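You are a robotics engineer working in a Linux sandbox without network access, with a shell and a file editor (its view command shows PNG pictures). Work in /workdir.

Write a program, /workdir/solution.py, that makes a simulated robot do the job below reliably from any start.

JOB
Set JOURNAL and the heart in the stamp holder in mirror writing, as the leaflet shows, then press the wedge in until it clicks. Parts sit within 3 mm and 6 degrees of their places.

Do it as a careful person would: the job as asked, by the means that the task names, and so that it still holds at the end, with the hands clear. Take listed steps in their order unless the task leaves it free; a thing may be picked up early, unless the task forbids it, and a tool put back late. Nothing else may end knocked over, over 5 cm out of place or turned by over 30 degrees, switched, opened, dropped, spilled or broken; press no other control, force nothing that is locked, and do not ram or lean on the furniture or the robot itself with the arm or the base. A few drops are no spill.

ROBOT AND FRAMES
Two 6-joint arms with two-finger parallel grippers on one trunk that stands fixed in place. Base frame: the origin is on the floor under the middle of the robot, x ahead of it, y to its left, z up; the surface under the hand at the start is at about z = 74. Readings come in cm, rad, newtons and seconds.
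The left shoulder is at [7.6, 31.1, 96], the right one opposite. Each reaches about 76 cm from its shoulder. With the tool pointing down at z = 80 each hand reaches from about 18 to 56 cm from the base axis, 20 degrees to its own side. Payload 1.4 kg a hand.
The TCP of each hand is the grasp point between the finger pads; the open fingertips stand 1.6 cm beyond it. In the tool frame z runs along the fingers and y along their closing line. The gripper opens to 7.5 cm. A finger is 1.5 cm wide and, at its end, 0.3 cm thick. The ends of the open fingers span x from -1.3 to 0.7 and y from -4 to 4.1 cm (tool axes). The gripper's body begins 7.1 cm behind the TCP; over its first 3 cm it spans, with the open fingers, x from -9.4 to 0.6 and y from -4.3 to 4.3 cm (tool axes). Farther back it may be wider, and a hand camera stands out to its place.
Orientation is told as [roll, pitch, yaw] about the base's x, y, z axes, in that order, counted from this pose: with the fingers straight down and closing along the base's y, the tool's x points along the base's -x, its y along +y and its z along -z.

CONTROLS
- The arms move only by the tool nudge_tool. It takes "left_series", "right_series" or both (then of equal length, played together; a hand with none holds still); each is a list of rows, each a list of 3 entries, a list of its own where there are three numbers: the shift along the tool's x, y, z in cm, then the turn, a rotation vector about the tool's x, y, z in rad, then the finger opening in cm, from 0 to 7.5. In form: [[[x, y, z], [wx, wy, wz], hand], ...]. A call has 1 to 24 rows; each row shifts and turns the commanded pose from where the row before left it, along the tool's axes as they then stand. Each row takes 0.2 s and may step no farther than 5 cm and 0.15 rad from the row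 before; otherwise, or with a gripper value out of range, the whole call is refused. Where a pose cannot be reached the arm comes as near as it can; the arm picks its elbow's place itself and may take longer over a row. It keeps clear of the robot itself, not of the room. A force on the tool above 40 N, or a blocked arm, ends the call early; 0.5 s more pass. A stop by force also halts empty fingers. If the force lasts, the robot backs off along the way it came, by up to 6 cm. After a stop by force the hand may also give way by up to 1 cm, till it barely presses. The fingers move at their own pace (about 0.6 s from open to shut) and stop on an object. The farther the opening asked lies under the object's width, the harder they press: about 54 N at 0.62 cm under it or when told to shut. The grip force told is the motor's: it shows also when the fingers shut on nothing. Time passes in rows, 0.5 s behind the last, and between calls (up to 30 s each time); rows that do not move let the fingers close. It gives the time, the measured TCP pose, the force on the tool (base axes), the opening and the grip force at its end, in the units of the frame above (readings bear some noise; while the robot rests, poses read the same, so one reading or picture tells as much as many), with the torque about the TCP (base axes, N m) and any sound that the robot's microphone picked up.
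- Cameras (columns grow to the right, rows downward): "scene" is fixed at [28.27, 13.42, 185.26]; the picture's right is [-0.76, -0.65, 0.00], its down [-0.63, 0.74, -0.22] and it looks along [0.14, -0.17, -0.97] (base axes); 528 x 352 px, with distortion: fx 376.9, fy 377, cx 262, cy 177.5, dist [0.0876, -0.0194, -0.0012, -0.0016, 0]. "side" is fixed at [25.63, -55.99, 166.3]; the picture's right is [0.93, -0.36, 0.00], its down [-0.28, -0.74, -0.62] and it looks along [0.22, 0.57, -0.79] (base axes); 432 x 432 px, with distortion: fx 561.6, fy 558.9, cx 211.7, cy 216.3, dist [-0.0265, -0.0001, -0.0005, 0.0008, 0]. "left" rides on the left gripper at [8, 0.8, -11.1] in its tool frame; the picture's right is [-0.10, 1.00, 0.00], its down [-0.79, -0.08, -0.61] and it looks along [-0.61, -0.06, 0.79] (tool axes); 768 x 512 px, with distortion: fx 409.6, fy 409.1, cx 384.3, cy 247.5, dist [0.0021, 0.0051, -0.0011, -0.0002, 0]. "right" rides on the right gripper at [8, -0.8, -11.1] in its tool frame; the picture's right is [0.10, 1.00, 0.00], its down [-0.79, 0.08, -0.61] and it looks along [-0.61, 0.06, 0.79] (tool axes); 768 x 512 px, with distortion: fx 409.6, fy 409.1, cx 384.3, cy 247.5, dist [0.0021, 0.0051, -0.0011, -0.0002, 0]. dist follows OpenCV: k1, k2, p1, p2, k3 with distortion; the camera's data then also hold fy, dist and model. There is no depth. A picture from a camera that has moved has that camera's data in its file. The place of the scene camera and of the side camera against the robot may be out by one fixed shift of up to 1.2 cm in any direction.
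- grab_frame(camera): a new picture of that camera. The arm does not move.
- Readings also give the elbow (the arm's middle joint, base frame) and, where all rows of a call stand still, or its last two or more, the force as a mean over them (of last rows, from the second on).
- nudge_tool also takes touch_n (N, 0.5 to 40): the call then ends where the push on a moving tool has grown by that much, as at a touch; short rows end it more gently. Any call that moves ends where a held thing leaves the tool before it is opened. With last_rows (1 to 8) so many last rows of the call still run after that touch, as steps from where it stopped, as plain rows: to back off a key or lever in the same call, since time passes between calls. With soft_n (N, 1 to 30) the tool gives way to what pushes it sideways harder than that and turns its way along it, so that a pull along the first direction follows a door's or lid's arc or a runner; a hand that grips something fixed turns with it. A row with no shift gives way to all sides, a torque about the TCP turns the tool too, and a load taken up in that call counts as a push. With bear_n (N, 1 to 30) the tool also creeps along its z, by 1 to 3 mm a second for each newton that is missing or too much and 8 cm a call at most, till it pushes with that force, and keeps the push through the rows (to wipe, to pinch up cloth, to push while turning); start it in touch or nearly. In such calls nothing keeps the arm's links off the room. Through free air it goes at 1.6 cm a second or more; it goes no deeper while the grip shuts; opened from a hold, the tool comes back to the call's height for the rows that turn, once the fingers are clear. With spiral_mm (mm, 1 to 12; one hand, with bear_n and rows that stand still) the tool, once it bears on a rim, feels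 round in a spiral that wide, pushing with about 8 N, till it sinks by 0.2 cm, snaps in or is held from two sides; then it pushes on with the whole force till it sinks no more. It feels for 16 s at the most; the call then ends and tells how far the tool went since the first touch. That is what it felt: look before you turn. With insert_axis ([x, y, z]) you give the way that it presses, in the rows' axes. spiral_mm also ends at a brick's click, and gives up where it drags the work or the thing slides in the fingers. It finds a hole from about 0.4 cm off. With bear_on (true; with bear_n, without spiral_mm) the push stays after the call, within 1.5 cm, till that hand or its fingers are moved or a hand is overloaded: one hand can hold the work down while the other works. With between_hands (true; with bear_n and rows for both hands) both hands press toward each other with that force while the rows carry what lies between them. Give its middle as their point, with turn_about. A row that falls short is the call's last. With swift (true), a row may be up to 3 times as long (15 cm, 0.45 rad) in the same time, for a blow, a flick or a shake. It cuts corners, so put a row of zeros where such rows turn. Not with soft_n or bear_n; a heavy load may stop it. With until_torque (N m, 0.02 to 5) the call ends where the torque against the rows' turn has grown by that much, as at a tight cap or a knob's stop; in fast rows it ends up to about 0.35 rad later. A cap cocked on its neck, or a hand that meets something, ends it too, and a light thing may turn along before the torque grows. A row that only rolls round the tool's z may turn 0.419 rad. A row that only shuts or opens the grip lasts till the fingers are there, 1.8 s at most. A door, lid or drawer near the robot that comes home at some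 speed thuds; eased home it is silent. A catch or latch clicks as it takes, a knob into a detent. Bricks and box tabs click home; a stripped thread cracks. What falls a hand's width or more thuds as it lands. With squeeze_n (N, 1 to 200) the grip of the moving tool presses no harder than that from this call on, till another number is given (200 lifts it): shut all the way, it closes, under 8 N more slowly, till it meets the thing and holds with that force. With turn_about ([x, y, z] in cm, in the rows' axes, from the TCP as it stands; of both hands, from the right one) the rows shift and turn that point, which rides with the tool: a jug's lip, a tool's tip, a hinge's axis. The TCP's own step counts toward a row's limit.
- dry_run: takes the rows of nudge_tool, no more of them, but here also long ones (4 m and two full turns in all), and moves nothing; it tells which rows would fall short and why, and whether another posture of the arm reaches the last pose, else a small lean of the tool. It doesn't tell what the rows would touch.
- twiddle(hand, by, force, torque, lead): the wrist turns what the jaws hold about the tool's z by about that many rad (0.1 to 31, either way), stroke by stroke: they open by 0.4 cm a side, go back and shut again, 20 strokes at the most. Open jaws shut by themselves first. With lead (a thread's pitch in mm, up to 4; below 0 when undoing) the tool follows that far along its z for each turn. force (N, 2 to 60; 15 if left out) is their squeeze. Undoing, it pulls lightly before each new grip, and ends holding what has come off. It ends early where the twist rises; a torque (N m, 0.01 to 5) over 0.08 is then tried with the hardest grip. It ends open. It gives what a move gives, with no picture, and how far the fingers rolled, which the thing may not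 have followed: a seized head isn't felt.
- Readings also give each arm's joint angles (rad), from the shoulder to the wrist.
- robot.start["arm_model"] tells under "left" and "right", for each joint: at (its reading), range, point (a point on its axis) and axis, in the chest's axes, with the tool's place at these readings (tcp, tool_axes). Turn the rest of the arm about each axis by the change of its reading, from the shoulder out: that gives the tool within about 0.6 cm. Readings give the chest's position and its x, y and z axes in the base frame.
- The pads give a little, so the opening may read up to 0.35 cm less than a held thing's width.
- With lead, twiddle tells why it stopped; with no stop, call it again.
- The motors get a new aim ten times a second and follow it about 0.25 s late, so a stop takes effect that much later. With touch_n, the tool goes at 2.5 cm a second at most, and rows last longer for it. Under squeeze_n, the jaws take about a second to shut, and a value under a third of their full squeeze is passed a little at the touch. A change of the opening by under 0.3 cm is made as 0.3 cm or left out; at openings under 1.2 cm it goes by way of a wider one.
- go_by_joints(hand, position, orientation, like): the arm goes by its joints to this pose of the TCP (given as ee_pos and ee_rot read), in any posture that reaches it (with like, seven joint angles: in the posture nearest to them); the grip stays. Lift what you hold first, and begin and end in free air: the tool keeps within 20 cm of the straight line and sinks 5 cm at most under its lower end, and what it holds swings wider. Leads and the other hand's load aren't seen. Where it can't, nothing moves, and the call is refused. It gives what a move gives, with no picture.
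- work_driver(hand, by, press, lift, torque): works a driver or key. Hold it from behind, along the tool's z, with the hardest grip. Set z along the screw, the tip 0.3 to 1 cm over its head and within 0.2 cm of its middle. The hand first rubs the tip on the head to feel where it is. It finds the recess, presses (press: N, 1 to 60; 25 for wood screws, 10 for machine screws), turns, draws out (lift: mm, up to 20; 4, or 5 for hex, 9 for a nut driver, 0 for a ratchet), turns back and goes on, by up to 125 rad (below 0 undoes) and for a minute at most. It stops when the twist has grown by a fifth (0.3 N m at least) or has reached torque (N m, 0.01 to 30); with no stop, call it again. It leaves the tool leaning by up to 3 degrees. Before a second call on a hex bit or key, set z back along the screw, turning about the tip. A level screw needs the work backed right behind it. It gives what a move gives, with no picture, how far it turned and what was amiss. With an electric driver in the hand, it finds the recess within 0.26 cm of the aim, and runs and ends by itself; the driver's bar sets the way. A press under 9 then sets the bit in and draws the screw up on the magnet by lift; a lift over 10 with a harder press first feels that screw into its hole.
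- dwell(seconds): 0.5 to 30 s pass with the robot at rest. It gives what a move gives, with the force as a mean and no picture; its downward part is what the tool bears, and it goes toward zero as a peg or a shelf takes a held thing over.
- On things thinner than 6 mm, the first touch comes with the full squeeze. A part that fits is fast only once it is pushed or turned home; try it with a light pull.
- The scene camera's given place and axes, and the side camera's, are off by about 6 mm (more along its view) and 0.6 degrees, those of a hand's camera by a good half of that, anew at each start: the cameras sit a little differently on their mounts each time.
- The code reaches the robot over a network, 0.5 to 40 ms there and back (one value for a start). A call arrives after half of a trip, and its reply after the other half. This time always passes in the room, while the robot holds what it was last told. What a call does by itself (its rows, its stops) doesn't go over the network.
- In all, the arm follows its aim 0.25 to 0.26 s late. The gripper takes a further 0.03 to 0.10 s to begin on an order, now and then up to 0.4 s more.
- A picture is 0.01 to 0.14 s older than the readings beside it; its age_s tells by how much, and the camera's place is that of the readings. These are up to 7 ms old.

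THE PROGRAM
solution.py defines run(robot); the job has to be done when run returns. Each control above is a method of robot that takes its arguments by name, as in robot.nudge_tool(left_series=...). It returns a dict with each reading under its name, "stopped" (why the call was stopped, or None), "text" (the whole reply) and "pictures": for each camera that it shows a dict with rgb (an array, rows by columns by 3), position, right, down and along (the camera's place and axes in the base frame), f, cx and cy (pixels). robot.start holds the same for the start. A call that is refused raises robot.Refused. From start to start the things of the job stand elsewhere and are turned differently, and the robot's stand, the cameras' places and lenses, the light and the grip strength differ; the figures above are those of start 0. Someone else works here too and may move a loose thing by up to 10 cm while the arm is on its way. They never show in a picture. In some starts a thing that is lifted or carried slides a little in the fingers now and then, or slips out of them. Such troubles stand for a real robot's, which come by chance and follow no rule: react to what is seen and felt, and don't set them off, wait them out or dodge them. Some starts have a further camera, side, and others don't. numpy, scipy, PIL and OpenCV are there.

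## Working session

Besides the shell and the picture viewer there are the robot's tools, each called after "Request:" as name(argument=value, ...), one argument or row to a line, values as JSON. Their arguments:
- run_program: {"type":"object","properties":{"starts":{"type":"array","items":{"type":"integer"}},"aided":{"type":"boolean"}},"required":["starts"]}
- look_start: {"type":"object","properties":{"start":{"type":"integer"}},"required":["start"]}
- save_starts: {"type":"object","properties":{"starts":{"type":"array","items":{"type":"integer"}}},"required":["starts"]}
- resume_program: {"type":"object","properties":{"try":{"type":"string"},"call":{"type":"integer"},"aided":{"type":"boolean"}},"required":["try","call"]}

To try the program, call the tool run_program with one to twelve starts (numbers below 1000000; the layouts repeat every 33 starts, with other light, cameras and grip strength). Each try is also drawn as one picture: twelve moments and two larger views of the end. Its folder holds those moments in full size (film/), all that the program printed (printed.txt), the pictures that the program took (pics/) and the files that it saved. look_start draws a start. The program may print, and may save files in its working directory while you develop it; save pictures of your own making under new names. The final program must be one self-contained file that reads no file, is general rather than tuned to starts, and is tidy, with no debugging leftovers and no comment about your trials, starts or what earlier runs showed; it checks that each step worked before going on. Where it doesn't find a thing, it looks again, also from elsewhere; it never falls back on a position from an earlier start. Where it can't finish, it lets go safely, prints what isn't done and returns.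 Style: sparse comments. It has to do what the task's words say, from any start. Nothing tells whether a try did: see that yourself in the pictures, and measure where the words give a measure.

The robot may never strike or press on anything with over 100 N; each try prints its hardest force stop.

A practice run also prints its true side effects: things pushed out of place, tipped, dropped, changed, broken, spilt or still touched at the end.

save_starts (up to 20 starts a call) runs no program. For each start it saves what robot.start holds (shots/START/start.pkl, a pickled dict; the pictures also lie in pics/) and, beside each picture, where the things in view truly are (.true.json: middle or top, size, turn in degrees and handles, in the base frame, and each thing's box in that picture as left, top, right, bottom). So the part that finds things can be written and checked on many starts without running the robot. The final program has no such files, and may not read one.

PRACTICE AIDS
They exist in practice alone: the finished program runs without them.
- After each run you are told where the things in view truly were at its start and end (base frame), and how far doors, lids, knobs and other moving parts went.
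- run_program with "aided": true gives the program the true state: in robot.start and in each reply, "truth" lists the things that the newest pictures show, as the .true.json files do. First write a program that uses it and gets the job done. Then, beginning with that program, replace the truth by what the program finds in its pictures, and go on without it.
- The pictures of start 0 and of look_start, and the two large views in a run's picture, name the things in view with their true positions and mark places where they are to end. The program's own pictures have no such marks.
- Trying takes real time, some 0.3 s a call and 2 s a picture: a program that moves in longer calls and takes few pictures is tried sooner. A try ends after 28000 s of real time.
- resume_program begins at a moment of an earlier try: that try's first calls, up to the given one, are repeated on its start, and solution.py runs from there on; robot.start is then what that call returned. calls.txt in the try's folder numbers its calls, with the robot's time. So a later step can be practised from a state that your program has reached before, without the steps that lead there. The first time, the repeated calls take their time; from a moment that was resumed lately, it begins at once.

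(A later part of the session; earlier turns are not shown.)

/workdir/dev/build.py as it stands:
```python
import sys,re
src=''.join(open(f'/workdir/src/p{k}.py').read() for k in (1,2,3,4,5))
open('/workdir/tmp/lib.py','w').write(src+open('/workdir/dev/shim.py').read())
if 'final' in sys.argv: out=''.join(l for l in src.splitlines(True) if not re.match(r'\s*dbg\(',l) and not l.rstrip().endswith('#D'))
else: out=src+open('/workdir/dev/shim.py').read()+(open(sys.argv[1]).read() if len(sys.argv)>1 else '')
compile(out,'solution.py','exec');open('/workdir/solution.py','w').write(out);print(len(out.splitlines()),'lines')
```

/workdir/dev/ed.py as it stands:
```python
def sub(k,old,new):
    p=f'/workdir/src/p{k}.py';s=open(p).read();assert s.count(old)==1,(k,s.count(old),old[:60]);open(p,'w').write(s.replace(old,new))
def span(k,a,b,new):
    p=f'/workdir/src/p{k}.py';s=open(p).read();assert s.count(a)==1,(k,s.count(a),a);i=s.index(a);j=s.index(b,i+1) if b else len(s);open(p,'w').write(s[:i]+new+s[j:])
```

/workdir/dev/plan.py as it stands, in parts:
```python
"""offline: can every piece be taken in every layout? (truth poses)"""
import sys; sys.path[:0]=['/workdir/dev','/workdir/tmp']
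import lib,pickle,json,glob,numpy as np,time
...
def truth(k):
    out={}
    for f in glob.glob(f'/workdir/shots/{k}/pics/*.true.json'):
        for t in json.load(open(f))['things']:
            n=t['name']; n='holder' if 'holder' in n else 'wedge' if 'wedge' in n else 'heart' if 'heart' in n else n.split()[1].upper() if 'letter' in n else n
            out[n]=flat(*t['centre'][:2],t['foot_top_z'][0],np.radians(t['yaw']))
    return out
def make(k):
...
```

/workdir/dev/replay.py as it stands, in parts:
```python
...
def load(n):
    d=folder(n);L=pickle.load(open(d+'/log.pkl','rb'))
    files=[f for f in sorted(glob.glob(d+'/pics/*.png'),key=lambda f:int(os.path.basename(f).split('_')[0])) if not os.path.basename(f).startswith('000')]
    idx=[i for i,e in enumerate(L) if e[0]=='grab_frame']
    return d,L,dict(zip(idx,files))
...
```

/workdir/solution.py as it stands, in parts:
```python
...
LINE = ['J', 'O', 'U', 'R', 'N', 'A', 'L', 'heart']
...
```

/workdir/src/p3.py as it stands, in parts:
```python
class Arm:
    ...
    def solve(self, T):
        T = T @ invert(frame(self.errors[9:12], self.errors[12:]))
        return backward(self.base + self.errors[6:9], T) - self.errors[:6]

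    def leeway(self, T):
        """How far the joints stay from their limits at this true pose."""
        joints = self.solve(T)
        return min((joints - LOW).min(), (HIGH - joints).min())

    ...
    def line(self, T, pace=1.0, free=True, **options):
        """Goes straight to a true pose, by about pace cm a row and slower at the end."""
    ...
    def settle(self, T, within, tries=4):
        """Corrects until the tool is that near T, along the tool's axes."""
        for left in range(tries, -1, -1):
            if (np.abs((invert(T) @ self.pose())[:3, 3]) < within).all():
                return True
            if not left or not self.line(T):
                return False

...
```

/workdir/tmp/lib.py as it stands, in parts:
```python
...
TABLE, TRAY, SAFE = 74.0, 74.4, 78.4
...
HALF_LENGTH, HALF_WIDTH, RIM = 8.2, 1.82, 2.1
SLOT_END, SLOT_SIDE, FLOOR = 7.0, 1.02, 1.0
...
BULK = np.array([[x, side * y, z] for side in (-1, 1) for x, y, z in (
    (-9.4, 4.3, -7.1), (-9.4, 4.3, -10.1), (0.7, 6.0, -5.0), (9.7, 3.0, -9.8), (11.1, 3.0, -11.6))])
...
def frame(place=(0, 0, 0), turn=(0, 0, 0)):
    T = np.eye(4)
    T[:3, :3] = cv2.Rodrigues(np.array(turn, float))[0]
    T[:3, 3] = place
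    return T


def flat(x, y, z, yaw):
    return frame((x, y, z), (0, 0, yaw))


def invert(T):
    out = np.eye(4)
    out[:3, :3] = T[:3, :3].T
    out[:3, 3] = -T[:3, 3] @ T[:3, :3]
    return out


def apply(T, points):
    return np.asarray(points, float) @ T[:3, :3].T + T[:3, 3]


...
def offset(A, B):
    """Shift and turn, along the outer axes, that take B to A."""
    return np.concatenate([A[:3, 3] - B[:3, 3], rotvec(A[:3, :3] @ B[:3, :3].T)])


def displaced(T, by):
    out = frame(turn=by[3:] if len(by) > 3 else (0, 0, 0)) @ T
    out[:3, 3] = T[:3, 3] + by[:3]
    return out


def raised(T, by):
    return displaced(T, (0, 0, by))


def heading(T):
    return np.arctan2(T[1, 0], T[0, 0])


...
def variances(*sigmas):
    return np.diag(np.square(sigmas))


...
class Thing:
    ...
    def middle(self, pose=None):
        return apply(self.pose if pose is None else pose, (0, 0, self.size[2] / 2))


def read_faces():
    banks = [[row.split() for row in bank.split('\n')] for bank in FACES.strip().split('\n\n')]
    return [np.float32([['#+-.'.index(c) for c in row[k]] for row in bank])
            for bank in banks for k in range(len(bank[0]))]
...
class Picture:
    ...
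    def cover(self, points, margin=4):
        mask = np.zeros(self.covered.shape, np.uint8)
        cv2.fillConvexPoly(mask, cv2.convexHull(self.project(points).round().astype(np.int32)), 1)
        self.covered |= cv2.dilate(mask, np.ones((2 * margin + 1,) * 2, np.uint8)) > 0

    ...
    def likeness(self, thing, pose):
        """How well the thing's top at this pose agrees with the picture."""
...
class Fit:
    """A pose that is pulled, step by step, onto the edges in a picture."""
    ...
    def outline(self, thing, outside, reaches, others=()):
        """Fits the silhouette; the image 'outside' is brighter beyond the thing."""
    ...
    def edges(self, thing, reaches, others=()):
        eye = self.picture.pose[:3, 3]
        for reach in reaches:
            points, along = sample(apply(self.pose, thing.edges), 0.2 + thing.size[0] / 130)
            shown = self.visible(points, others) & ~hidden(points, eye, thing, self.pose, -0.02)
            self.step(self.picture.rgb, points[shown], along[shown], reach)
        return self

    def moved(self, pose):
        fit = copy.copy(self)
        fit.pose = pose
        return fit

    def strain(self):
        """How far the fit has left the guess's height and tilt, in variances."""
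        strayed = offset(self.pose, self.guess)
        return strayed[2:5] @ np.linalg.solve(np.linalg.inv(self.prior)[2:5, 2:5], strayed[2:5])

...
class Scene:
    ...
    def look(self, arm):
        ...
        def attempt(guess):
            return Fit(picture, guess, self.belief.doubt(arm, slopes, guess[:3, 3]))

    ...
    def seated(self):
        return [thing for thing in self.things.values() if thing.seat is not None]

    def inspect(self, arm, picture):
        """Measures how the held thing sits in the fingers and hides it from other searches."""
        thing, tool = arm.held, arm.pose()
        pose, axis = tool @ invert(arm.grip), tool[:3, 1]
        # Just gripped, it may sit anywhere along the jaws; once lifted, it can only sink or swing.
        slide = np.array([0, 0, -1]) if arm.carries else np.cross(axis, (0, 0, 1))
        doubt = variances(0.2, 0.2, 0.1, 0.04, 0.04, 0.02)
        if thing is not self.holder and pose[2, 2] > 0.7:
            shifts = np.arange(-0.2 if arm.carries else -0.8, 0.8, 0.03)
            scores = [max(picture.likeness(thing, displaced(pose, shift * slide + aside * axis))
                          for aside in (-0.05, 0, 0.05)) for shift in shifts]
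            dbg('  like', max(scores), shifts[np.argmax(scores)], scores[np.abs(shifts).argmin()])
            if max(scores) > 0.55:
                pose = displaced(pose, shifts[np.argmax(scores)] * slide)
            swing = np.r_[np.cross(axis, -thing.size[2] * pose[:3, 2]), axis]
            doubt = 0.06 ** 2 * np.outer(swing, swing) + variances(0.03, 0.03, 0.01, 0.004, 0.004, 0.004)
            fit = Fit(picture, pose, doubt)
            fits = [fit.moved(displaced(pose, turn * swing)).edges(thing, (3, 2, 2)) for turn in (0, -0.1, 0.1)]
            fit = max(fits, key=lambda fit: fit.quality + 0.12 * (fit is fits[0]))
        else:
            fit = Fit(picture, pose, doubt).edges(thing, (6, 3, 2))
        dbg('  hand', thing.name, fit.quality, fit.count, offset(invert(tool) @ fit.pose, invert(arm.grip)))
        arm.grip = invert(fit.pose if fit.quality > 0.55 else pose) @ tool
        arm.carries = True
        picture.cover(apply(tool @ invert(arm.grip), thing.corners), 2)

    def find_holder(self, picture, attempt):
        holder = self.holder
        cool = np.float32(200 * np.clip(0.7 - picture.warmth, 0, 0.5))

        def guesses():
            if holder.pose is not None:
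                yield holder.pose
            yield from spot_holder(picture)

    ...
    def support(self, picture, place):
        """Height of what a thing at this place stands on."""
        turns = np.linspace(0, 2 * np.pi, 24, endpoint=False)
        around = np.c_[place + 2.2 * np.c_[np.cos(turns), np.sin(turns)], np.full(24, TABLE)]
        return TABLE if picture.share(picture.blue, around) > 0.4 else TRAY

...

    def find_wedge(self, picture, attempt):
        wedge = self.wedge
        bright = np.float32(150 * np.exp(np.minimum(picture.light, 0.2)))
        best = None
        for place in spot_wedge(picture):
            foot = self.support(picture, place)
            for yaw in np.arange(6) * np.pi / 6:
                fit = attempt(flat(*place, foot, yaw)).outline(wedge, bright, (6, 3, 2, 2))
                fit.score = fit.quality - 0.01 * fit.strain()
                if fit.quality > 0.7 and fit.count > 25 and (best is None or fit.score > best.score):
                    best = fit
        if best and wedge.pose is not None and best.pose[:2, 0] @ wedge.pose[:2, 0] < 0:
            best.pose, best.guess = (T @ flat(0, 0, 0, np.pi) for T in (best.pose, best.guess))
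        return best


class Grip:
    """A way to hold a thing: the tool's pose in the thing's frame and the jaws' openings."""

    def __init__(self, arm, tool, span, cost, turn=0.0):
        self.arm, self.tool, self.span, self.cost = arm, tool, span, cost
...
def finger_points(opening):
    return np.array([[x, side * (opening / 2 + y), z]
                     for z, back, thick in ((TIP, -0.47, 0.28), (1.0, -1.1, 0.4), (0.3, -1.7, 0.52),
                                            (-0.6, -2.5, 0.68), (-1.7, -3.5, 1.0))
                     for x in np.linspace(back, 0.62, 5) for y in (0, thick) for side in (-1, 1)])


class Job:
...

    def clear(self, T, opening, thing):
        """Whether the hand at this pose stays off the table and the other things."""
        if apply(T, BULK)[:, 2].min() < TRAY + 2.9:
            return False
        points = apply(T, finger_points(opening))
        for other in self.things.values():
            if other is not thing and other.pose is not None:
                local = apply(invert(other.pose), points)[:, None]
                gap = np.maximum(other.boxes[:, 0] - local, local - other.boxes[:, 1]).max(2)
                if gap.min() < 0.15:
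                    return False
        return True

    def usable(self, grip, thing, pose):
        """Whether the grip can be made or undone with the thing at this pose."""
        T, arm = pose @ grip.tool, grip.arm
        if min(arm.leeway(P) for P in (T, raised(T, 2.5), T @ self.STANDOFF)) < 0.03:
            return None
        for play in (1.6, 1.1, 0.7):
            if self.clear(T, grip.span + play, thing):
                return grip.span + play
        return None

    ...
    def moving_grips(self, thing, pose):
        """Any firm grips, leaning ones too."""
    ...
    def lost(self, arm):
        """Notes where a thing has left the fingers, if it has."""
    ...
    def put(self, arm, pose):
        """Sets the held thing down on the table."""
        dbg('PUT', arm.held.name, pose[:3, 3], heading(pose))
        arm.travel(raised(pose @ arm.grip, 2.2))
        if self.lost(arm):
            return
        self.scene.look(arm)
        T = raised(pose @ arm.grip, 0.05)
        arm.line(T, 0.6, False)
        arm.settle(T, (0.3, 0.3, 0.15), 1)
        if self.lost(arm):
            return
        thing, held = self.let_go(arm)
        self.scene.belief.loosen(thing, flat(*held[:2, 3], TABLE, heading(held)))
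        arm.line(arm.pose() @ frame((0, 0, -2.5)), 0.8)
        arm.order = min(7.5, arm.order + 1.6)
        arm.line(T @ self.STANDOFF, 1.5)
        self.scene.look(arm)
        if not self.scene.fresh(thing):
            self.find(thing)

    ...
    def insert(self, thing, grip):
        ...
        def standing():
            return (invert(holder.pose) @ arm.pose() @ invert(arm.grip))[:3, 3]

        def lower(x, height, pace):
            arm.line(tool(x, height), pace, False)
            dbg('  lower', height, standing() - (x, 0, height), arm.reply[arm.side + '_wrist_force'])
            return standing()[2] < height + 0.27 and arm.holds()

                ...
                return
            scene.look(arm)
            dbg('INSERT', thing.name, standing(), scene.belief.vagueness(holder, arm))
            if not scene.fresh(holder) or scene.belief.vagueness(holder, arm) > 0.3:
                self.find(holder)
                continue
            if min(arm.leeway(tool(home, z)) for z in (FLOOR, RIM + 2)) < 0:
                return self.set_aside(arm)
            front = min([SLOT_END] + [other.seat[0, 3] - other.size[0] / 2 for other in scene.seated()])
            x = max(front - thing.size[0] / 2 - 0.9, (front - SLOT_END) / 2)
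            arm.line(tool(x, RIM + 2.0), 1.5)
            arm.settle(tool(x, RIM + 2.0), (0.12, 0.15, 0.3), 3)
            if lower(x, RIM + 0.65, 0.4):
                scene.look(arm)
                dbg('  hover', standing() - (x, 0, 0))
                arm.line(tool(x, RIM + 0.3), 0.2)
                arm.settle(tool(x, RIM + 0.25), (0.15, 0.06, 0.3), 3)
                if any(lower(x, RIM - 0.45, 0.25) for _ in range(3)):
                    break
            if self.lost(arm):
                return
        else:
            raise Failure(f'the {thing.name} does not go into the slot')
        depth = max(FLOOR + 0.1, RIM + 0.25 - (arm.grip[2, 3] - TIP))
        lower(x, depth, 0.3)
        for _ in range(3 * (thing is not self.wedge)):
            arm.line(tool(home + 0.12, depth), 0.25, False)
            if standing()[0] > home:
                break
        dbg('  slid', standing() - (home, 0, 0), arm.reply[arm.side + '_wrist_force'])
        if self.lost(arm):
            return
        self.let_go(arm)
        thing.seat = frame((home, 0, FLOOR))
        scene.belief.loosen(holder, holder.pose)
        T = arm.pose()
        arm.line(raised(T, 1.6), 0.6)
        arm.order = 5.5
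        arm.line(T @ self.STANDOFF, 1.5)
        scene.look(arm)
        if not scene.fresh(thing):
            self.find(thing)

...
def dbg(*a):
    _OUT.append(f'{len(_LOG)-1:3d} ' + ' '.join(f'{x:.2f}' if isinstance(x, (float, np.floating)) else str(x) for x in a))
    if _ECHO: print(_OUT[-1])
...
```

```bash
cd /workdir && grep -v -e ends -e like runs/016_start24/dbg.txt | tail -60 | cut -c1-220; echo; grep -v -e ends runs/016_start0/dbg.txt | tail -45 | cut -c1-220
```

```text
297  look right he0.9 we0.9  w [ 0.01 -0.02 -0.01]
297 PICK heart right [ 39.1  -12.05  74.  ] -1.56 tilt 0.00 span 1.80 at [-0.04  0.    3.09]
299  look right ho0.8 he0.9 J@6.35,-0.01 O@4.90,-0.02 w [ 0.01 -0.01 -0.03]
301  at grip [0.01 0.13 0.08]
302  shut 1.68 [0.   0.13 0.1 ]
303   hand heart 0.86 35 [-0.07  0.   -0.    0.    0.02  0.  ]
303  look right ho0.9  w [ 0.03 -0.03  0.01]
305   hand heart 0.86 35 [ 0.01 -0.   -0.02  0.   -0.   -0.  ]
305  look right ho0.9 J@6.39,0.02 O@4.89,0.02 w [-0. -0. -0.]
305 INSERT heart [ 3.64 -0.34  4.68] 0.04
308   lower 2.75 [0.11 0.02 0.11] [-0.4, -0.2, 0.6]
309   hand heart 0.54 37 [ 0.04 -0.03 -0.02 -0.    0.01 -0.  ]
309  look right ho0.8 N@-0.12,0.04 A@-1.96,0.03 w [0.   0.   0.01]
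309   hover [0.1  0.01 2.85]
311   lower 1.65 [ 0.08 -0.02  0.05] [-0.9, 0.6, 1.0]
312   lower 1.10 [ 0.15 -0.06  0.06] [0.5, 0.1, 1.8]
315   slid [ 0.02 -0.04  1.17] [-3.5, -4.4, 1.7]
319  look right ho0.6 A@-1.64,0.03 L@-3.16,-0.02 heart@-4.67,0.00 w [0.   0.   0.01]
319 PICK wedge right [ 52.88 -32.16  74.41] 1.11 tilt 0.00 span 1.80 at [ 0.1  -0.    2.99]
321  look right ho1.0 T0.8 we0.9  w [-0.05 -0.02 -0.04]
326  at grip [0.12 0.23 0.12]
327  shut 1.68 [0.09 0.24 0.13]
328   hand wedge 0.63 35 [-0.13 -0.   -0.01 -0.    0.04  0.  ]
328  look right T0.9  w [ 0.04 -0.01  0.02]
330   hand wedge 0.46 35 [-0.01 -0.   -0.02 -0.   -0.01  0.  ]
330  look right ho0.7 J@6.40,0.04 O@4.89,-0.01 w [ 0. -0.  0.]
330 INSERT wedge [ 2.96 -0.19  4.79] 0.04
333   lower 2.75 [ 0.04  0.01 -0.07] [0.5, -0.4, 0.7]
334   hand wedge 0.53 36 [-0.06 -0.01  0.1  -0.   -0.    0.  ]
334  look right ho0.5 A@-1.81,0.03 L@-3.30,-0.02 w [-0.   -0.    0.01]
334   hover [0.02 0.02 2.56]
336   lower 1.65 [-0.01  0.02  0.88] [-1.0, -1.4, 5.2]
337   lower 1.65 [-0.01  0.02  0.88] [0.4, 0.2, 4.3]
338   lower 1.65 [0.06 0.02 0.89] [-0.8, -1.5, 4.7]
340   hand wedge 0.54 35 [-0.03 -0.   -0.05 -0.   -0.    0.  ]
340  look right ho0.8 J@6.38,0.02 O@4.87,-0.03 w [-0. -0. -0.]
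340 INSERT wedge [ 3.23 -0.11  4.76] 0.04
342   lower 2.75 [-0.5   0.24  0.84] [1.8, 3.9, 5.2]
344   hand wedge 0.71 35 [-0.   -0.03  0.01 -0.    0.01  0.  ]
344  look right ho0.7 J@6.37,0.02 O@4.86,-0.04 w [-0. -0. -0.]
344 INSERT wedge [3.36 0.2  4.57] 0.05
347   lower 2.75 [-0.08 -0.12  0.88] [-0.6, 0.0, 2.6]
349   hand wedge 0.74 35 [ 0.   -0.02  0.04 -0.    0.01 -0.  ]
349  look right ho0.7 J@6.40,0.02 O@4.89,0.03 w [-0. -0. -0.]
349 INSERT wedge [3.35 0.07 4.75] 0.05
352   lower 2.75 [-0.53  0.08  0.8 ] [1.7, 2.0, 3.5]
354   hand wedge 0.63 35 [-0.   -0.01  0.01 -0.    0.   -0.  ]
354  look right ho0.8 J@6.42,0.02 O@4.84,-0.03 w [ 0.   -0.    0.01]
354 INSERT wedge [3.24 0.08 4.65] 0.05
357   lower 2.75 [-0.13 -0.02  0.04] [-0.9, -0.3, 0.4]
358   hand wedge 0.71 35 [-0.09  0.02  0.07  0.   -0.02 -0.  ]
358  look right ho0.5 A@-1.81,0.01 L@-3.30,-0.04 w [-0.   -0.02  0.  ]
358   hover [-0.24  0.03  2.73]
362   lower 1.65 [-0.12  0.09  0.8 ] [-0.4, -1.1, 4.5]
363   lower 1.65 [-0.18 -0.01  0.8 ] [0.8, 1.6, 4.9]
364   lower 1.65 [-0.18 -0.01  0.8 ] [1.1, 0.7, 4.5]
364 PUT wedge [37. 10. 74.] -0.79
367   hand wedge 0.64 36 [ 0.02  0.03  0.03 -0.    0.02  0.  ]
367  look right ho0.8 U@3.38,-0.02 R@1.67,0.00 N@0.02,0.02 A@-1.62,0.05 L@-3.12,-0.00 heart@-5.10,0.02 w [ 0.03 -0.   -0.  ]
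372  look right E0.6 we0.8  w [ 0.02 -0.01  0.03]

271  look right S0.9  w [ 0.02 -0.03 -0.  ]
273   like 0.94 -0.02 0.92
273   hand heart 0.85 41 [-0.   -0.03 -0.02  0.   -0.01 -0.  ]
273  look right ho0.9 J@6.46,0.02 O@4.95,-0.00 w [ 0.   -0.    0.02]
273 INSERT heart [ 3.68 -0.36  4.65] 0.04
275   lower 2.75 [0.15 0.06 0.02] [-0.1, 0.0, 1.8]
276   like 0.93 -0.02 0.93
276   hand heart 0.71 41 [ 0.01 -0.02 -0.02  0.   -0.   -0.  ]
276  look right ho0.9 A@-1.63,0.07 w [-0.    0.    0.01]
276   hover [0.16 0.07 2.78]
281   lower 1.65 [ 0.23  0.07 -0.14] [-3.2, -5.7, 0.8]
282   lower 1.10 [-0.02 -0.04  0.06] [-0.4, -0.5, 0.2]
285   slid [-0.16 -0.05  1.13] [-2.4, -5.3, 1.7]
289  look right ho0.8 A@-1.62,0.07 L@-3.34,-0.01 heart@-4.86,0.05 w [ 0. -0.  0.]
289 PICK wedge right [ 51.52 -26.24  74.39] 2.17 tilt 0.00 span 1.80 at [-0.1   0.    2.99]
292  look right T0.8 we1.0  w [ 0.01  0.03 -0.01]
294  at grip [-0.09 -0.06 -0.02]
295  shut 1.67 [-0.04 -0.09 -0.01]
296   like 0.82 0.01 0.82
296   hand wedge 0.70 47 [ 0.01 -0.01 -0.   -0.    0.04  0.  ]
296  look right T0.9 S1.0  w [-0.01  0.04 -0.01]
299   like 0.84 0.04 0.83
299   hand wedge 0.72 46 [-0.02 -0.02  0.04  0.    0.    0.  ]
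299  look right ho0.8 J@6.40,-0.01 O@4.96,0.04 w [0.   0.   0.01]
299 INSERT wedge [3.63 0.2  4.66] 0.05
301   lower 2.75 [ 0.08  0.   -0.04] [-0.1, 0.5, 0.7]
302   like 0.79 0.07 0.77
302   hand wedge 0.71 45 [-0.03  0.    0.06  0.    0.01 -0.  ]
302  look right ho0.8 A@-1.57,0.02 L@-3.27,0.00 w [-0.    0.02 -0.01]
302   hover [ 0.05 -0.08  2.67]
304   lower 1.65 [ 0.08  0.01 -0.14] [-0.3, -0.4, 0.6]
305   lower 1.10 [ 0.07 -0.1   0.17] [-2.0, -4.7, 2.6]
305   slid [-0.06 -0.1   1.27] [-2.0, -4.7, 2.6]
309    wedge top 1.00
309  look right ho0.6 L@-3.21,0.01 heart@-4.73,0.01 wedge@-6.18,0.00 w [ 0.   -0.    0.01]
312    wedge top 1.00
312  look left ho0.8 J@6.50,0.01 O@4.99,-0.00 U@3.35,0.05 R@1.70,0.03 N@0.05,0.01 A@-1.59,-0.01 L@-3.17,-0.02 heart@-4.68,0.03 wedge@-6.18,0.00 w [ 0.   -0.   -0.01]
318   press 12 [-6.6   0.07  3.42] [-0.1, 0.0, 11.6] False
319   press 16 [-6.64  0.07  3.36] [-4.0, 2.2, 16.6] False
320   press 20 [-6.57  0.06  3.35] [-0.8, 0.8, 19.0] False
321   press 24 [-6.65 -0.02  3.23] [1.3, 0.7, 25.6] False
322 HEARD ['heard: snap']
322   press 28 [-6.62 -0.07  3.09] [1.5, -1.0, 26.4] True
327    wedge top 1.00
327  look right ho0.9 J@6.46,0.02 O@4.94,0.01 U@3.28,0.07 R@1.62,0.06 N@-0.03,0.05 A@-1.69,0.04 L@-3.28,0.03 heart@-4.79,0.02 wedge@-6.18,0.00 w [0.01 0.01 0.02]
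```

```bash
cd /workdir && ls runs/016_start0 runs/016_start0/film | head -60; cat runs/016_start0/printed.txt; python -c "
import json;d=json.load(open('shots/0/pics/000_scene.true.json'));print(json.dumps(d)[:3000])"
```

```text
runs/016_start0:
calls.txt
dbg.txt
film
film.png
log.pkl
pics
printed.txt
snap.pkl
solution.py

runs/016_start0/film:
00_0s.png
01_23s.png
02_51s.png
03_77s.png
04_104s.png
05_133s.png
06_162s.png
07_193s.png
08_239s.png
09_296s.png
10_370s.png
11_454s.png
done
calls 329 real 299
{"time_s": 0.0, "things": [{"name": "stamp holder", "centre": [67.7, 3.2, 75.0], "size": [16.4, 3.6, 2.1], "yaw": -88.0, "tilt": 0, "foot_top_z": [74.0, 76.1], "box": [157, 124, 203, 174]}, {"name": "letter j block", "centre": [57.5, 17.7, 75.6], "size": [1.2, 1.8, 2.5], "yaw": -53.0, "tilt": 0, "foot_top_z": [74.4, 76.9], "box": [167, 205, 175, 210]}, {"name": "letter o block", "centre": [52.7, 14.1, 75.6], "size": [1.7, 1.8, 2.5], "yaw": -53.0, "tilt": 0, "foot_top_z": [74.4, 76.9], "box": [188, 204, 196, 212]}, {"name": "letter u block", "centre": [45.1, -17.8, 75.6], "size": [1.6, 1.8, 2.5], "yaw": -56.0, "tilt": 0, "foot_top_z": [74.4, 76.9], "box": [279, 140, 286, 148]}, {"name": "letter r block", "centre": [50.1, -14.4, 75.6], "size": [1.6, 1.8, 2.5], "yaw": -56.0, "tilt": 0, "foot_top_z": [74.4, 76.9], "box": [260, 139, 266, 147]}, {"name": "letter n block", "centre": [49.4, 18.5, 75.6], "size": [1.7, 1.8, 2.5], "yaw": -53.0, "tilt": 0, "foot_top_z": [74.4, 76.9], "box": [186, 224, 195, 231]}, {"name": "letter a block", "centre": [50.8, 26.5, 75.6], "size": [1.6, 1.8, 2.5], "yaw": -53.0, "tilt": 0, "foot_top_z": [74.4, 76.9], "box": [163, 243, 171, 249]}, {"name": "letter l block", "centre": [46.1, 22.9, 75.6], "size": [1.4, 1.8, 2.5], "yaw": -53.0, "tilt": 0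, "foot_top_z": [74.4, 76.9], "box": [184, 244, 193, 250]}, {"name": "heart block", "centre": [48.2, -22.3, 75.6], "size": [1.5, 1.8, 2.5], "yaw": -56.0, "tilt": 0, "foot_top_z": [74.4, 76.9], "box": [281, 124, 287, 131]}, {"name": "locking wedge", "centre": [51.2, -26.9, 75.5], "size": [1.4, 1.8, 2.2], "yaw": -56.0, "tilt": 0, "foot_top_z": [74.4, 76.6], "box": [283, 107, 289, 113]}, {"name": "white type tray", "centre": [50.6, -20.7, 74.4], "size": [20.0, 14.0, 0.9], "yaw": -56.0, "tilt": 0, "foot_top_z": [74.0, 74.9], "box": [248, 95, 299, 161]}, {"name": "letter t block", "centre": [56.2, -23.5, 75.6], "size": [1.4, 1.8, 2.5], "yaw": -56.0, "tilt": 0, "foot_top_z": [74.4, 76.9], "box": [264, 104, 270, 112]}, {"name": "letter s block", "centre": [53.1, -19.0, 75.6], "size": [1.3, 1.8, 2.5], "yaw": -56.0, "tilt": 0, "foot_top_z": [74.4, 76.9], "box": [261, 121, 268, 128]}, {"name": "letter e block", "centre": [54.2, 22.1, 75.6], "size": [1.5, 1.8, 2.5], "yaw": -53.0, "tilt": 0, "foot_top_z": [74.4, 76.9], "box": [165, 223, 174, 229]}, {"name": "grey type tray", "centre": [51.8, 20.3, 74.4], "size": [20.0, 14.0, 0.9], "yaw": -53.0, "tilt": 0, "foot_top_z": [74.0, 74.9], "box": [152, 192, 208, 265]}]}
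```

```bash
cd /workdir && python dev/sn.py 2.2 2 016_start24:334:210,90,560,330 016_start24:340 016_start24:358 016_start24:367 >/dev/null
```

```text
(no output)
```

View /workdir/tmp/a.png

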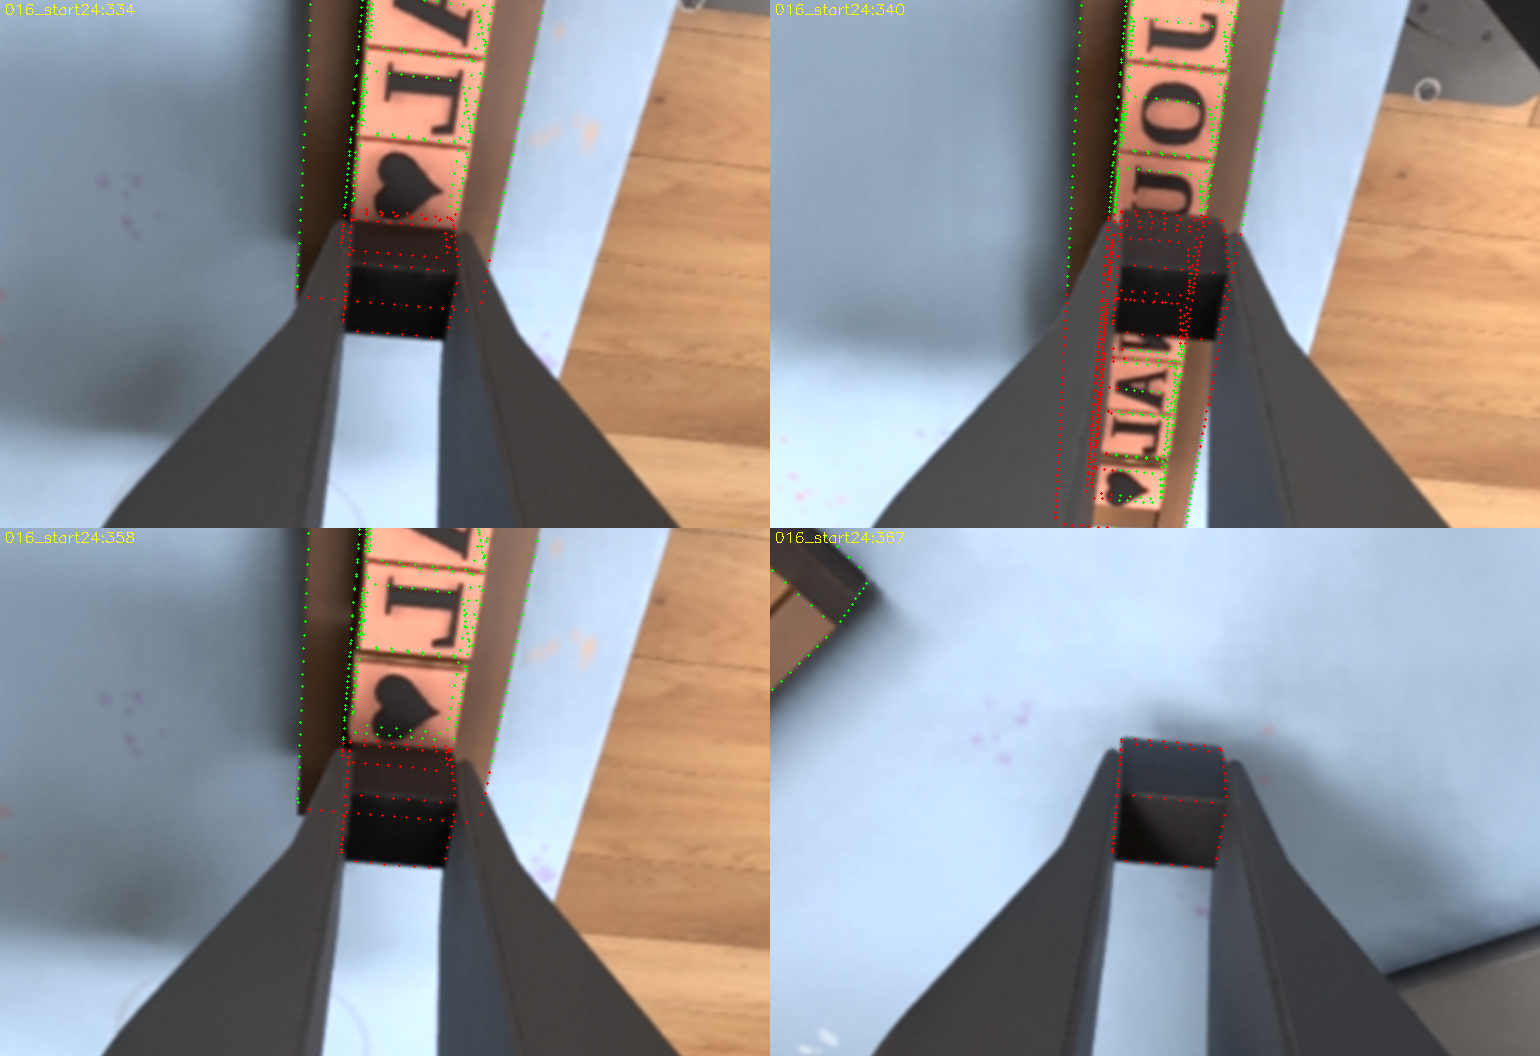

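```bash
cd /workdir && cat > tmp/e1.py <<'EOF'
import sys; sys.path[:0]=['/workdir/dev']
from ed import *
span(4,"    def inspect(self, arm, picture):","    def find_holder(",'''    def inspect(self, arm, picture):
        """Measures how the held thing sits in the fingers and hides it from other searches."""
        thing, tool = arm.held, arm.pose()
        pose, axis = tool @ invert(arm.grip), tool[:3, 1]
        if thing is not self.holder and pose[2, 2] > 0.7:
            # Just gripped, it may sit anywhere along the jaws; once lifted, it can only sink or swing.
            slide = np.array([0, 0, -1]) if arm.carries else np.cross(axis, (0, 0, 1))
            shifts = np.arange(-0.21 if arm.carries else -0.81, 0.8, 0.03)
            scores = [max(picture.likeness(thing, displaced(pose, shift * slide + aside * axis))
                          for aside in (-0.05, 0, 0.05)) for shift in shifts]
            shift = shifts[np.argmax(scores)]
            dbg('  like', max(scores), shift, scores[np.abs(shifts).argmin()])
            if max(scores) > 0.55 and (abs(shift) > 0.1 or not arm.carries):
                pose = displaced(pose, shift * slide)
            swing, aside = np.r_[np.cross(axis, -thing.size[2] * pose[:3, 2]), axis], np.r_[axis, 0, 0, 0]
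            fit = Fit(picture, pose, np.outer(swing, swing) * 0.04 ** 2 + np.outer(aside, aside) * 0.02 ** 2
                      + np.eye(6) * 0.003 ** 2)
            fits = [fit.moved(displaced(pose, turn * swing)).edges(thing, (3, 2, 2)) for turn in (0, -0.1, 0.1)]
            fit = max(fits, key=lambda fit: fit.quality + 0.12 * (fit is fits[0]))
        else:
            fit = Fit(picture, pose, variances(0.2, 0.2, 0.1, 0.04, 0.04, 0.02)).edges(thing, (6, 3, 2))
        dbg('  hand', thing.name, fit.quality, fit.count, offset(invert(tool) @ fit.pose, invert(arm.grip)))
        arm.grip = invert(fit.pose if fit.quality > 0.55 else pose) @ tool
        arm.carries = True
        picture.cover(apply(tool @ invert(arm.grip), thing.corners), 2)

''')
span(4,"    def find_wedge(self, picture, attempt):",None,'''    def find_wedge(self, picture, attempt):
        wedge = self.wedge
        bright = np.float32(150 * np.exp(np.minimum(picture.light, 0.2)))
        guesses = [flat(*place, self.support(picture, place), yaw)
                   for place in spot_wedge(picture) for yaw in np.arange(6) * np.pi / 6]
        if wedge.pose is not None:
            guesses.append(wedge.pose)
        best, top = None, 1.95
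        for guess in guesses:
            rough = attempt(guess).outline(wedge, bright, (6, 3, 2, 2))
            if rough.quality > 0.45 and rough.count > 25:
                fit = rough.moved(rough.pose).edges(wedge, (2, 2))
                score = rough.quality + fit.quality + picture.likeness(wedge, fit.pose) - 0.01 * fit.strain()
                if score > top:
                    best, top = fit, score
        if best and wedge.pose is not None and best.pose[:2, 0] @ wedge.pose[:2, 0] < 0:
            best.pose, best.guess = (T @ flat(0, 0, 0, np.pi) for T in (best.pose, best.guess))
        if best: dbg('   wedge', top, best.pose[:3, 3])  #D
        return best
''')
span(5,"            front = min([SLOT_END]","            if self.lost(arm):\n                return\n        else:",'''            front = min([SLOT_END] + [other.seat[0, 3] - other.size[0] / 2 for other in scene.seated()])
            x = over = max(front - thing.size[0] / 2 - 0.9, (front - SLOT_END) / 2)
            if thing is self.wedge:
                # It comes down beside the line and moves up to it, so it cannot catch on the heart.
                over, x = min(front - 1.3, home - 0.6), home + 0.12
            arm.line(tool(over, RIM + 2.0), 1.5)
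            arm.settle(tool(over, RIM + 2.0), (0.12, 0.15, 0.3), 3)
            if lower(over, RIM + 0.65, 0.4):
                scene.look(arm)
                dbg('  hover', standing() - (over, 0, 0))
                arm.line(tool(over, RIM + 0.3), 0.2)
                arm.line(tool(x, RIM + 0.25), 0.15)
                arm.settle(tool(x, RIM + 0.25), (0.12, 0.06, 0.3), 3)
                dbg('  ready', standing() - (x, 0, 0))
                if any(lower(x, RIM - 0.45, 0.25) for _ in range(3)):
                    break
''')
sub(5,"        thing.seat = frame((home, 0, FLOOR))\n","        thing.seat = frame((home, 0, FLOOR))\n        thing.pose = holder.pose @ thing.seat\n")
EOF
python tmp/e1.py && python dev/build.py && cat > tmp/p14.py <<'EOF'
import sys; sys.path[:0]=['/workdir/dev']
from plan import *
job=make(14); J=job.things['J']; print(J.pose[:3,3],np.degrees(heading(J.pose)))
for g in job.moving_grips(J,J.pose):
    T=J.pose@g.tool; a=g.arm
    if a.side=='left' and g.cost>0.4: print(round(g.cost,2),g.span,np.round(np.degrees(heading(T))),np.round([a.leeway(P) for P in (T,raised(T,2.5),T@job.STANDOFF)],2),a.solve(T).round(2),round(apply(T,BULK)[:,2].min()-TRAY,1),job.clear(T,g.span+.7,J))
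EOF
python tmp/p14.py
```

```text
1596 lines
[66.   9.5 74.4] -74.0
0.5 1.8 106.0 [-0.26 -0.26 -0.26] [-0.27  1.49  0.24  1.14 -0.42  0.97] 6.6 True
0.5 1.2 -164.0 [-0.26 -0.26 -0.26] [-0.37  1.49  0.24  1.    0.3  -0.59] 6.6 True
0.5 1.8 -74.0 [-0.3  -0.3  -0.35] [-0.39  1.5   0.24  1.73  0.39 -2.3 ] 6.6 True
0.5 1.2 16.0 [-0.63 -0.63 -0.65] [-0.29  1.51  0.24  1.83 -0.26  2.63] 6.6 True
0.6 1.8 106.0 [-0.26 -0.26 -0.26] [-0.24  1.5   0.24  1.08 -0.51  0.96] 5.2 True
0.6 1.2 -164.0 [-0.26 -0.26 -0.02] [-0.39  1.5   0.24  0.91  0.36 -0.58] 5.2 True
0.6 1.8 -74.0 [-0.35 -0.35 -0.42] [-0.41  1.51  0.24  1.8   0.45 -2.35] 5.2 True
0.6 1.2 16.0 [-0.67 -0.67 -0.69] [-0.28  1.52  0.24  1.91 -0.3   2.67] 5.2 True
0.68 1.8 106.0 [-0.26 -0.26 -0.26] [-0.22  1.51  0.24  1.02 -0.58  0.96] 4.0 True
0.68 1.2 -164.0 [-0.07 -0.18  0.35] [-0.41  1.42  0.43  0.73  0.41 -0.57] 4.0 True
0.68 1.8 -74.0 [-0.4  -0.41 -0.48] [-0.42  1.53  0.24  1.86  0.5  -2.4 ] 4.0 True
0.68 1.2 16.0 [-0.7  -0.7  -0.72] [-0.27  1.53  0.24  1.97 -0.33  2.7 ] 4.0 True
0.74 1.8 106.0 [-0.26 -0.26 -0.26] [-0.21  1.52  0.24  0.98 -0.64  0.95] 3.2 True
0.74 1.2 -164.0 [0.2  0.17 0.51] [-0.42  1.3   0.7   0.53  0.45 -0.55] 3.2 True
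0.74 1.8 -74.0 [-0.43 -0.46 -0.52] [-0.43  1.54  0.24  1.9   0.54 -2.43] 3.2 True
0.74 1.2 16.0 [-0.73 -0.73 -0.75] [-0.26  1.54  0.24  2.02 -0.35  2.73] 3.2 True
0.8 1.8 106.0 [-0.26 -0.26 -0.26] [-0.19  1.53  0.24  0.93 -0.69  0.94] 2.3 False
0.8 1.2 -164.0 [0.35 0.34 0.64] [-0.43  1.24  0.85  0.38  0.49 -0.54] 2.3 False
0.8 1.8 -74.0 [-0.47 -0.51 -0.57] [-0.44  1.55  0.24  1.95  0.57 -2.47] 2.3 False
0.8 1.2 16.0 [-0.75 -0.75 -0.78] [-0.25  1.56  0.24  2.07 -0.37  2.75] 2.3 False
```

```bash
cd /workdir && python dev/plan.py 14 15; grep -n "0.74" runs/016_start14/solution.py | head; tail -3 runs/016_start14/printed.txt; cat > tmp/far.py <<'EOF'
import sys; sys.path[:0]=['/workdir/dev']
from plan import *
for k in range(33):
    T=truth(k); r={n:min(np.linalg.norm(p[:2,3]-(6,30*s)) for s in (1,-1)) for n,p in T.items() if n in LINE+['wedge']}
    n=max(r,key=r.get); print(k,n,round(r[n]),end=' | ')
EOF
python tmp/far.py
```

```text
14 ho:l0 FAIL(J cannot get hold of the J) O:l29 r r r N:l20 r A:l29 l L:l11 r r r 1s
15 ho:r0 J:l34 r O:l20 r r r N:l20 r A:l29 l L:l11 r r r 1s
1173:        tilts = (0, 0.2, 0.35, 0.5, 0.6, 0.68, 0.74, 0.8)
stopped: cannot get hold of the J
not done: set the J, set the O, set the U, set the R, set the N, set the A, set the L, set the heart, set the wedge, press the wedge in
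calls 41 real 43
0 J 53 | 1 J 48 | 2 R 43 | 3 R 53 | 4 A 49 | 5 A 53 | 6 R 57 | 7 A 52 | 8 J 47 | 9 A 45 | 10 J 47 | 11 J 55 | 12 R 54 | 13 J 55 | 14 J 63 | 15 J 61 | 16 R 49 | 17 A 50 | 18 wedge 51 | 19 R 57 | 20 A 57 | 21 A 55 | 22 R 53 | 23 R 47 | 24 R 58 | 25 J 49 | 26 R 48 | 27 A 50 | 28 J 50 | 29 A 43 | 30 J 49 | 31 J 52 | 32 R 55 | 
```

```bash
cd /workdir && python - <<'EOF'
import cv2,glob,numpy as np
ims=[cv2.resize(cv2.imread(f'shots/{k}/pics/000_scene.png'),None,fx=1.45,fy=1.45,interpolation=cv2.INTER_CUBIC) for k in (14,15,3,20)]
cv2.imwrite('tmp/a.png',np.vstack([np.hstack(ims[:2]),np.hstack(ims[2:])]))
EOF
```

```text
(no output)
```

View /workdir/tmp/a.png

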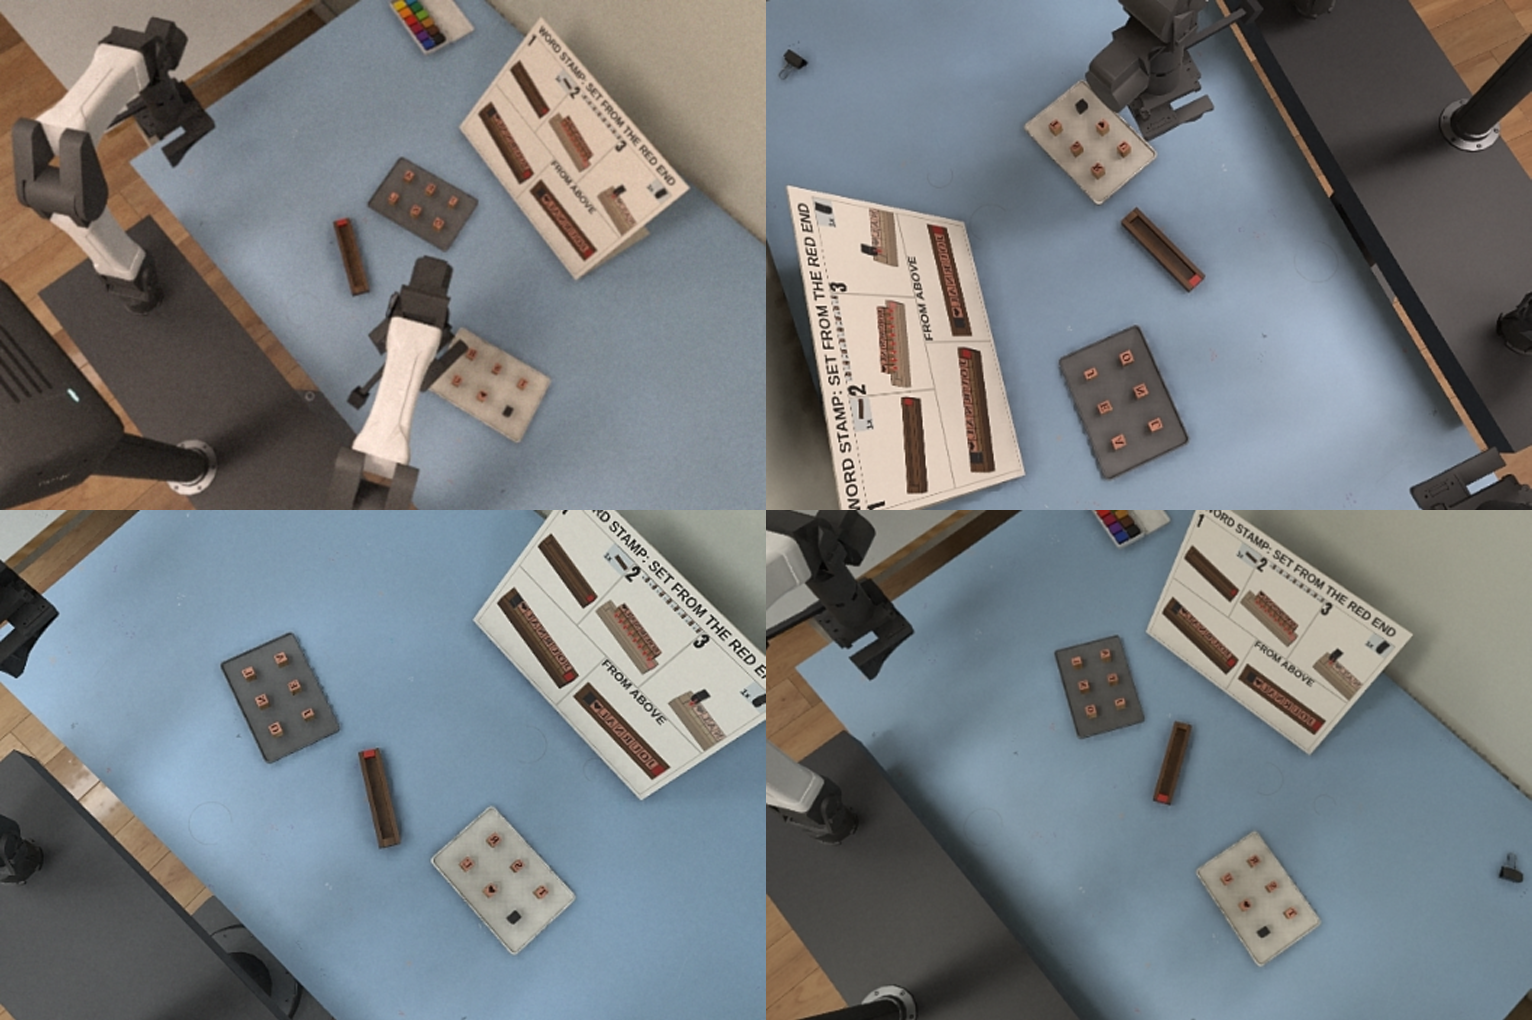

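View /workdir/runs/016_start0/film.png

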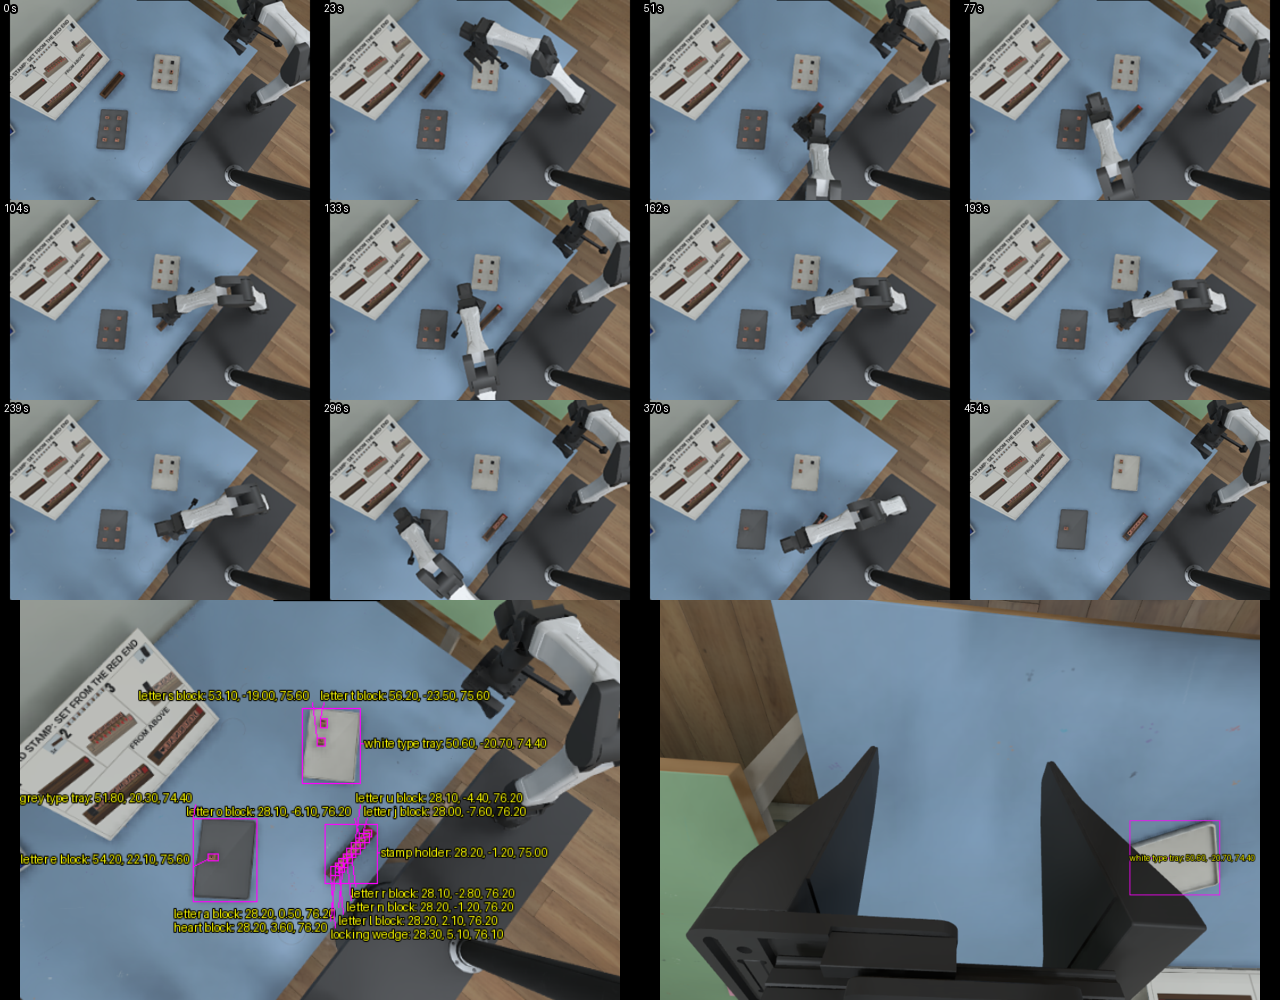

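```bash
cd /workdir && cat > tmp/e2.py <<'EOF'
import sys; sys.path[:0]=['/workdir/dev']
from ed import *
span(5,"    def clear(self, T, opening, thing):","    def usable(",'''    def clear(self, T, opening, thing):
        """Whether the hand at this pose stays off the table and the other things."""
        bulk = apply(T, BULK)
        if bulk[:, 2].min() < TABLE + 1.9:
            return False
        fingers = apply(T, finger_points(opening))
        for other in self.things.values():
            if other is not thing and other.pose is not None:
                low = bulk[bulk[:, 2] < apply(other.pose, other.corners)[:, 2].max() + 0.6]
                if other.gap(fingers) < 0.15 or other.gap(low) < 4:
                    return False
        return True

''')
sub(2,'''        return apply(self.pose if pose is None else pose, (0, 0, self.size[2] / 2))
''','''        return apply(self.pose if pose is None else pose, (0, 0, self.size[2] / 2))

    def gap(self, points):
        local = apply(invert(self.pose), points)[:, None]
        return np.maximum(self.boxes[:, 0] - local, local - self.boxes[:, 1]).max(2).min(initial=99)
''')
EOF
python tmp/e2.py && python dev/build.py && python dev/plan.py 14 15 0 6 24
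```

```text
1600 lines
14 ho:l0 J:l42 r O:l29 r r r N:l20 r A:l29 l L:l11 r r r 1s
15 ho:r0 J:l34 r O:l20 r r r N:l20 r A:l29 l L:l11 r r r 1s
0 ho:l42e J:l20 r O:l11 r r r l l l r r 1s
6 ho:r34 ho:l0 l l r R:r29 r l l l r we:r20 r 1s
24 ho:r42e J:l20 r l U:r11 r R:r29 r l A:l20 r l he:r11 r r 1s
```

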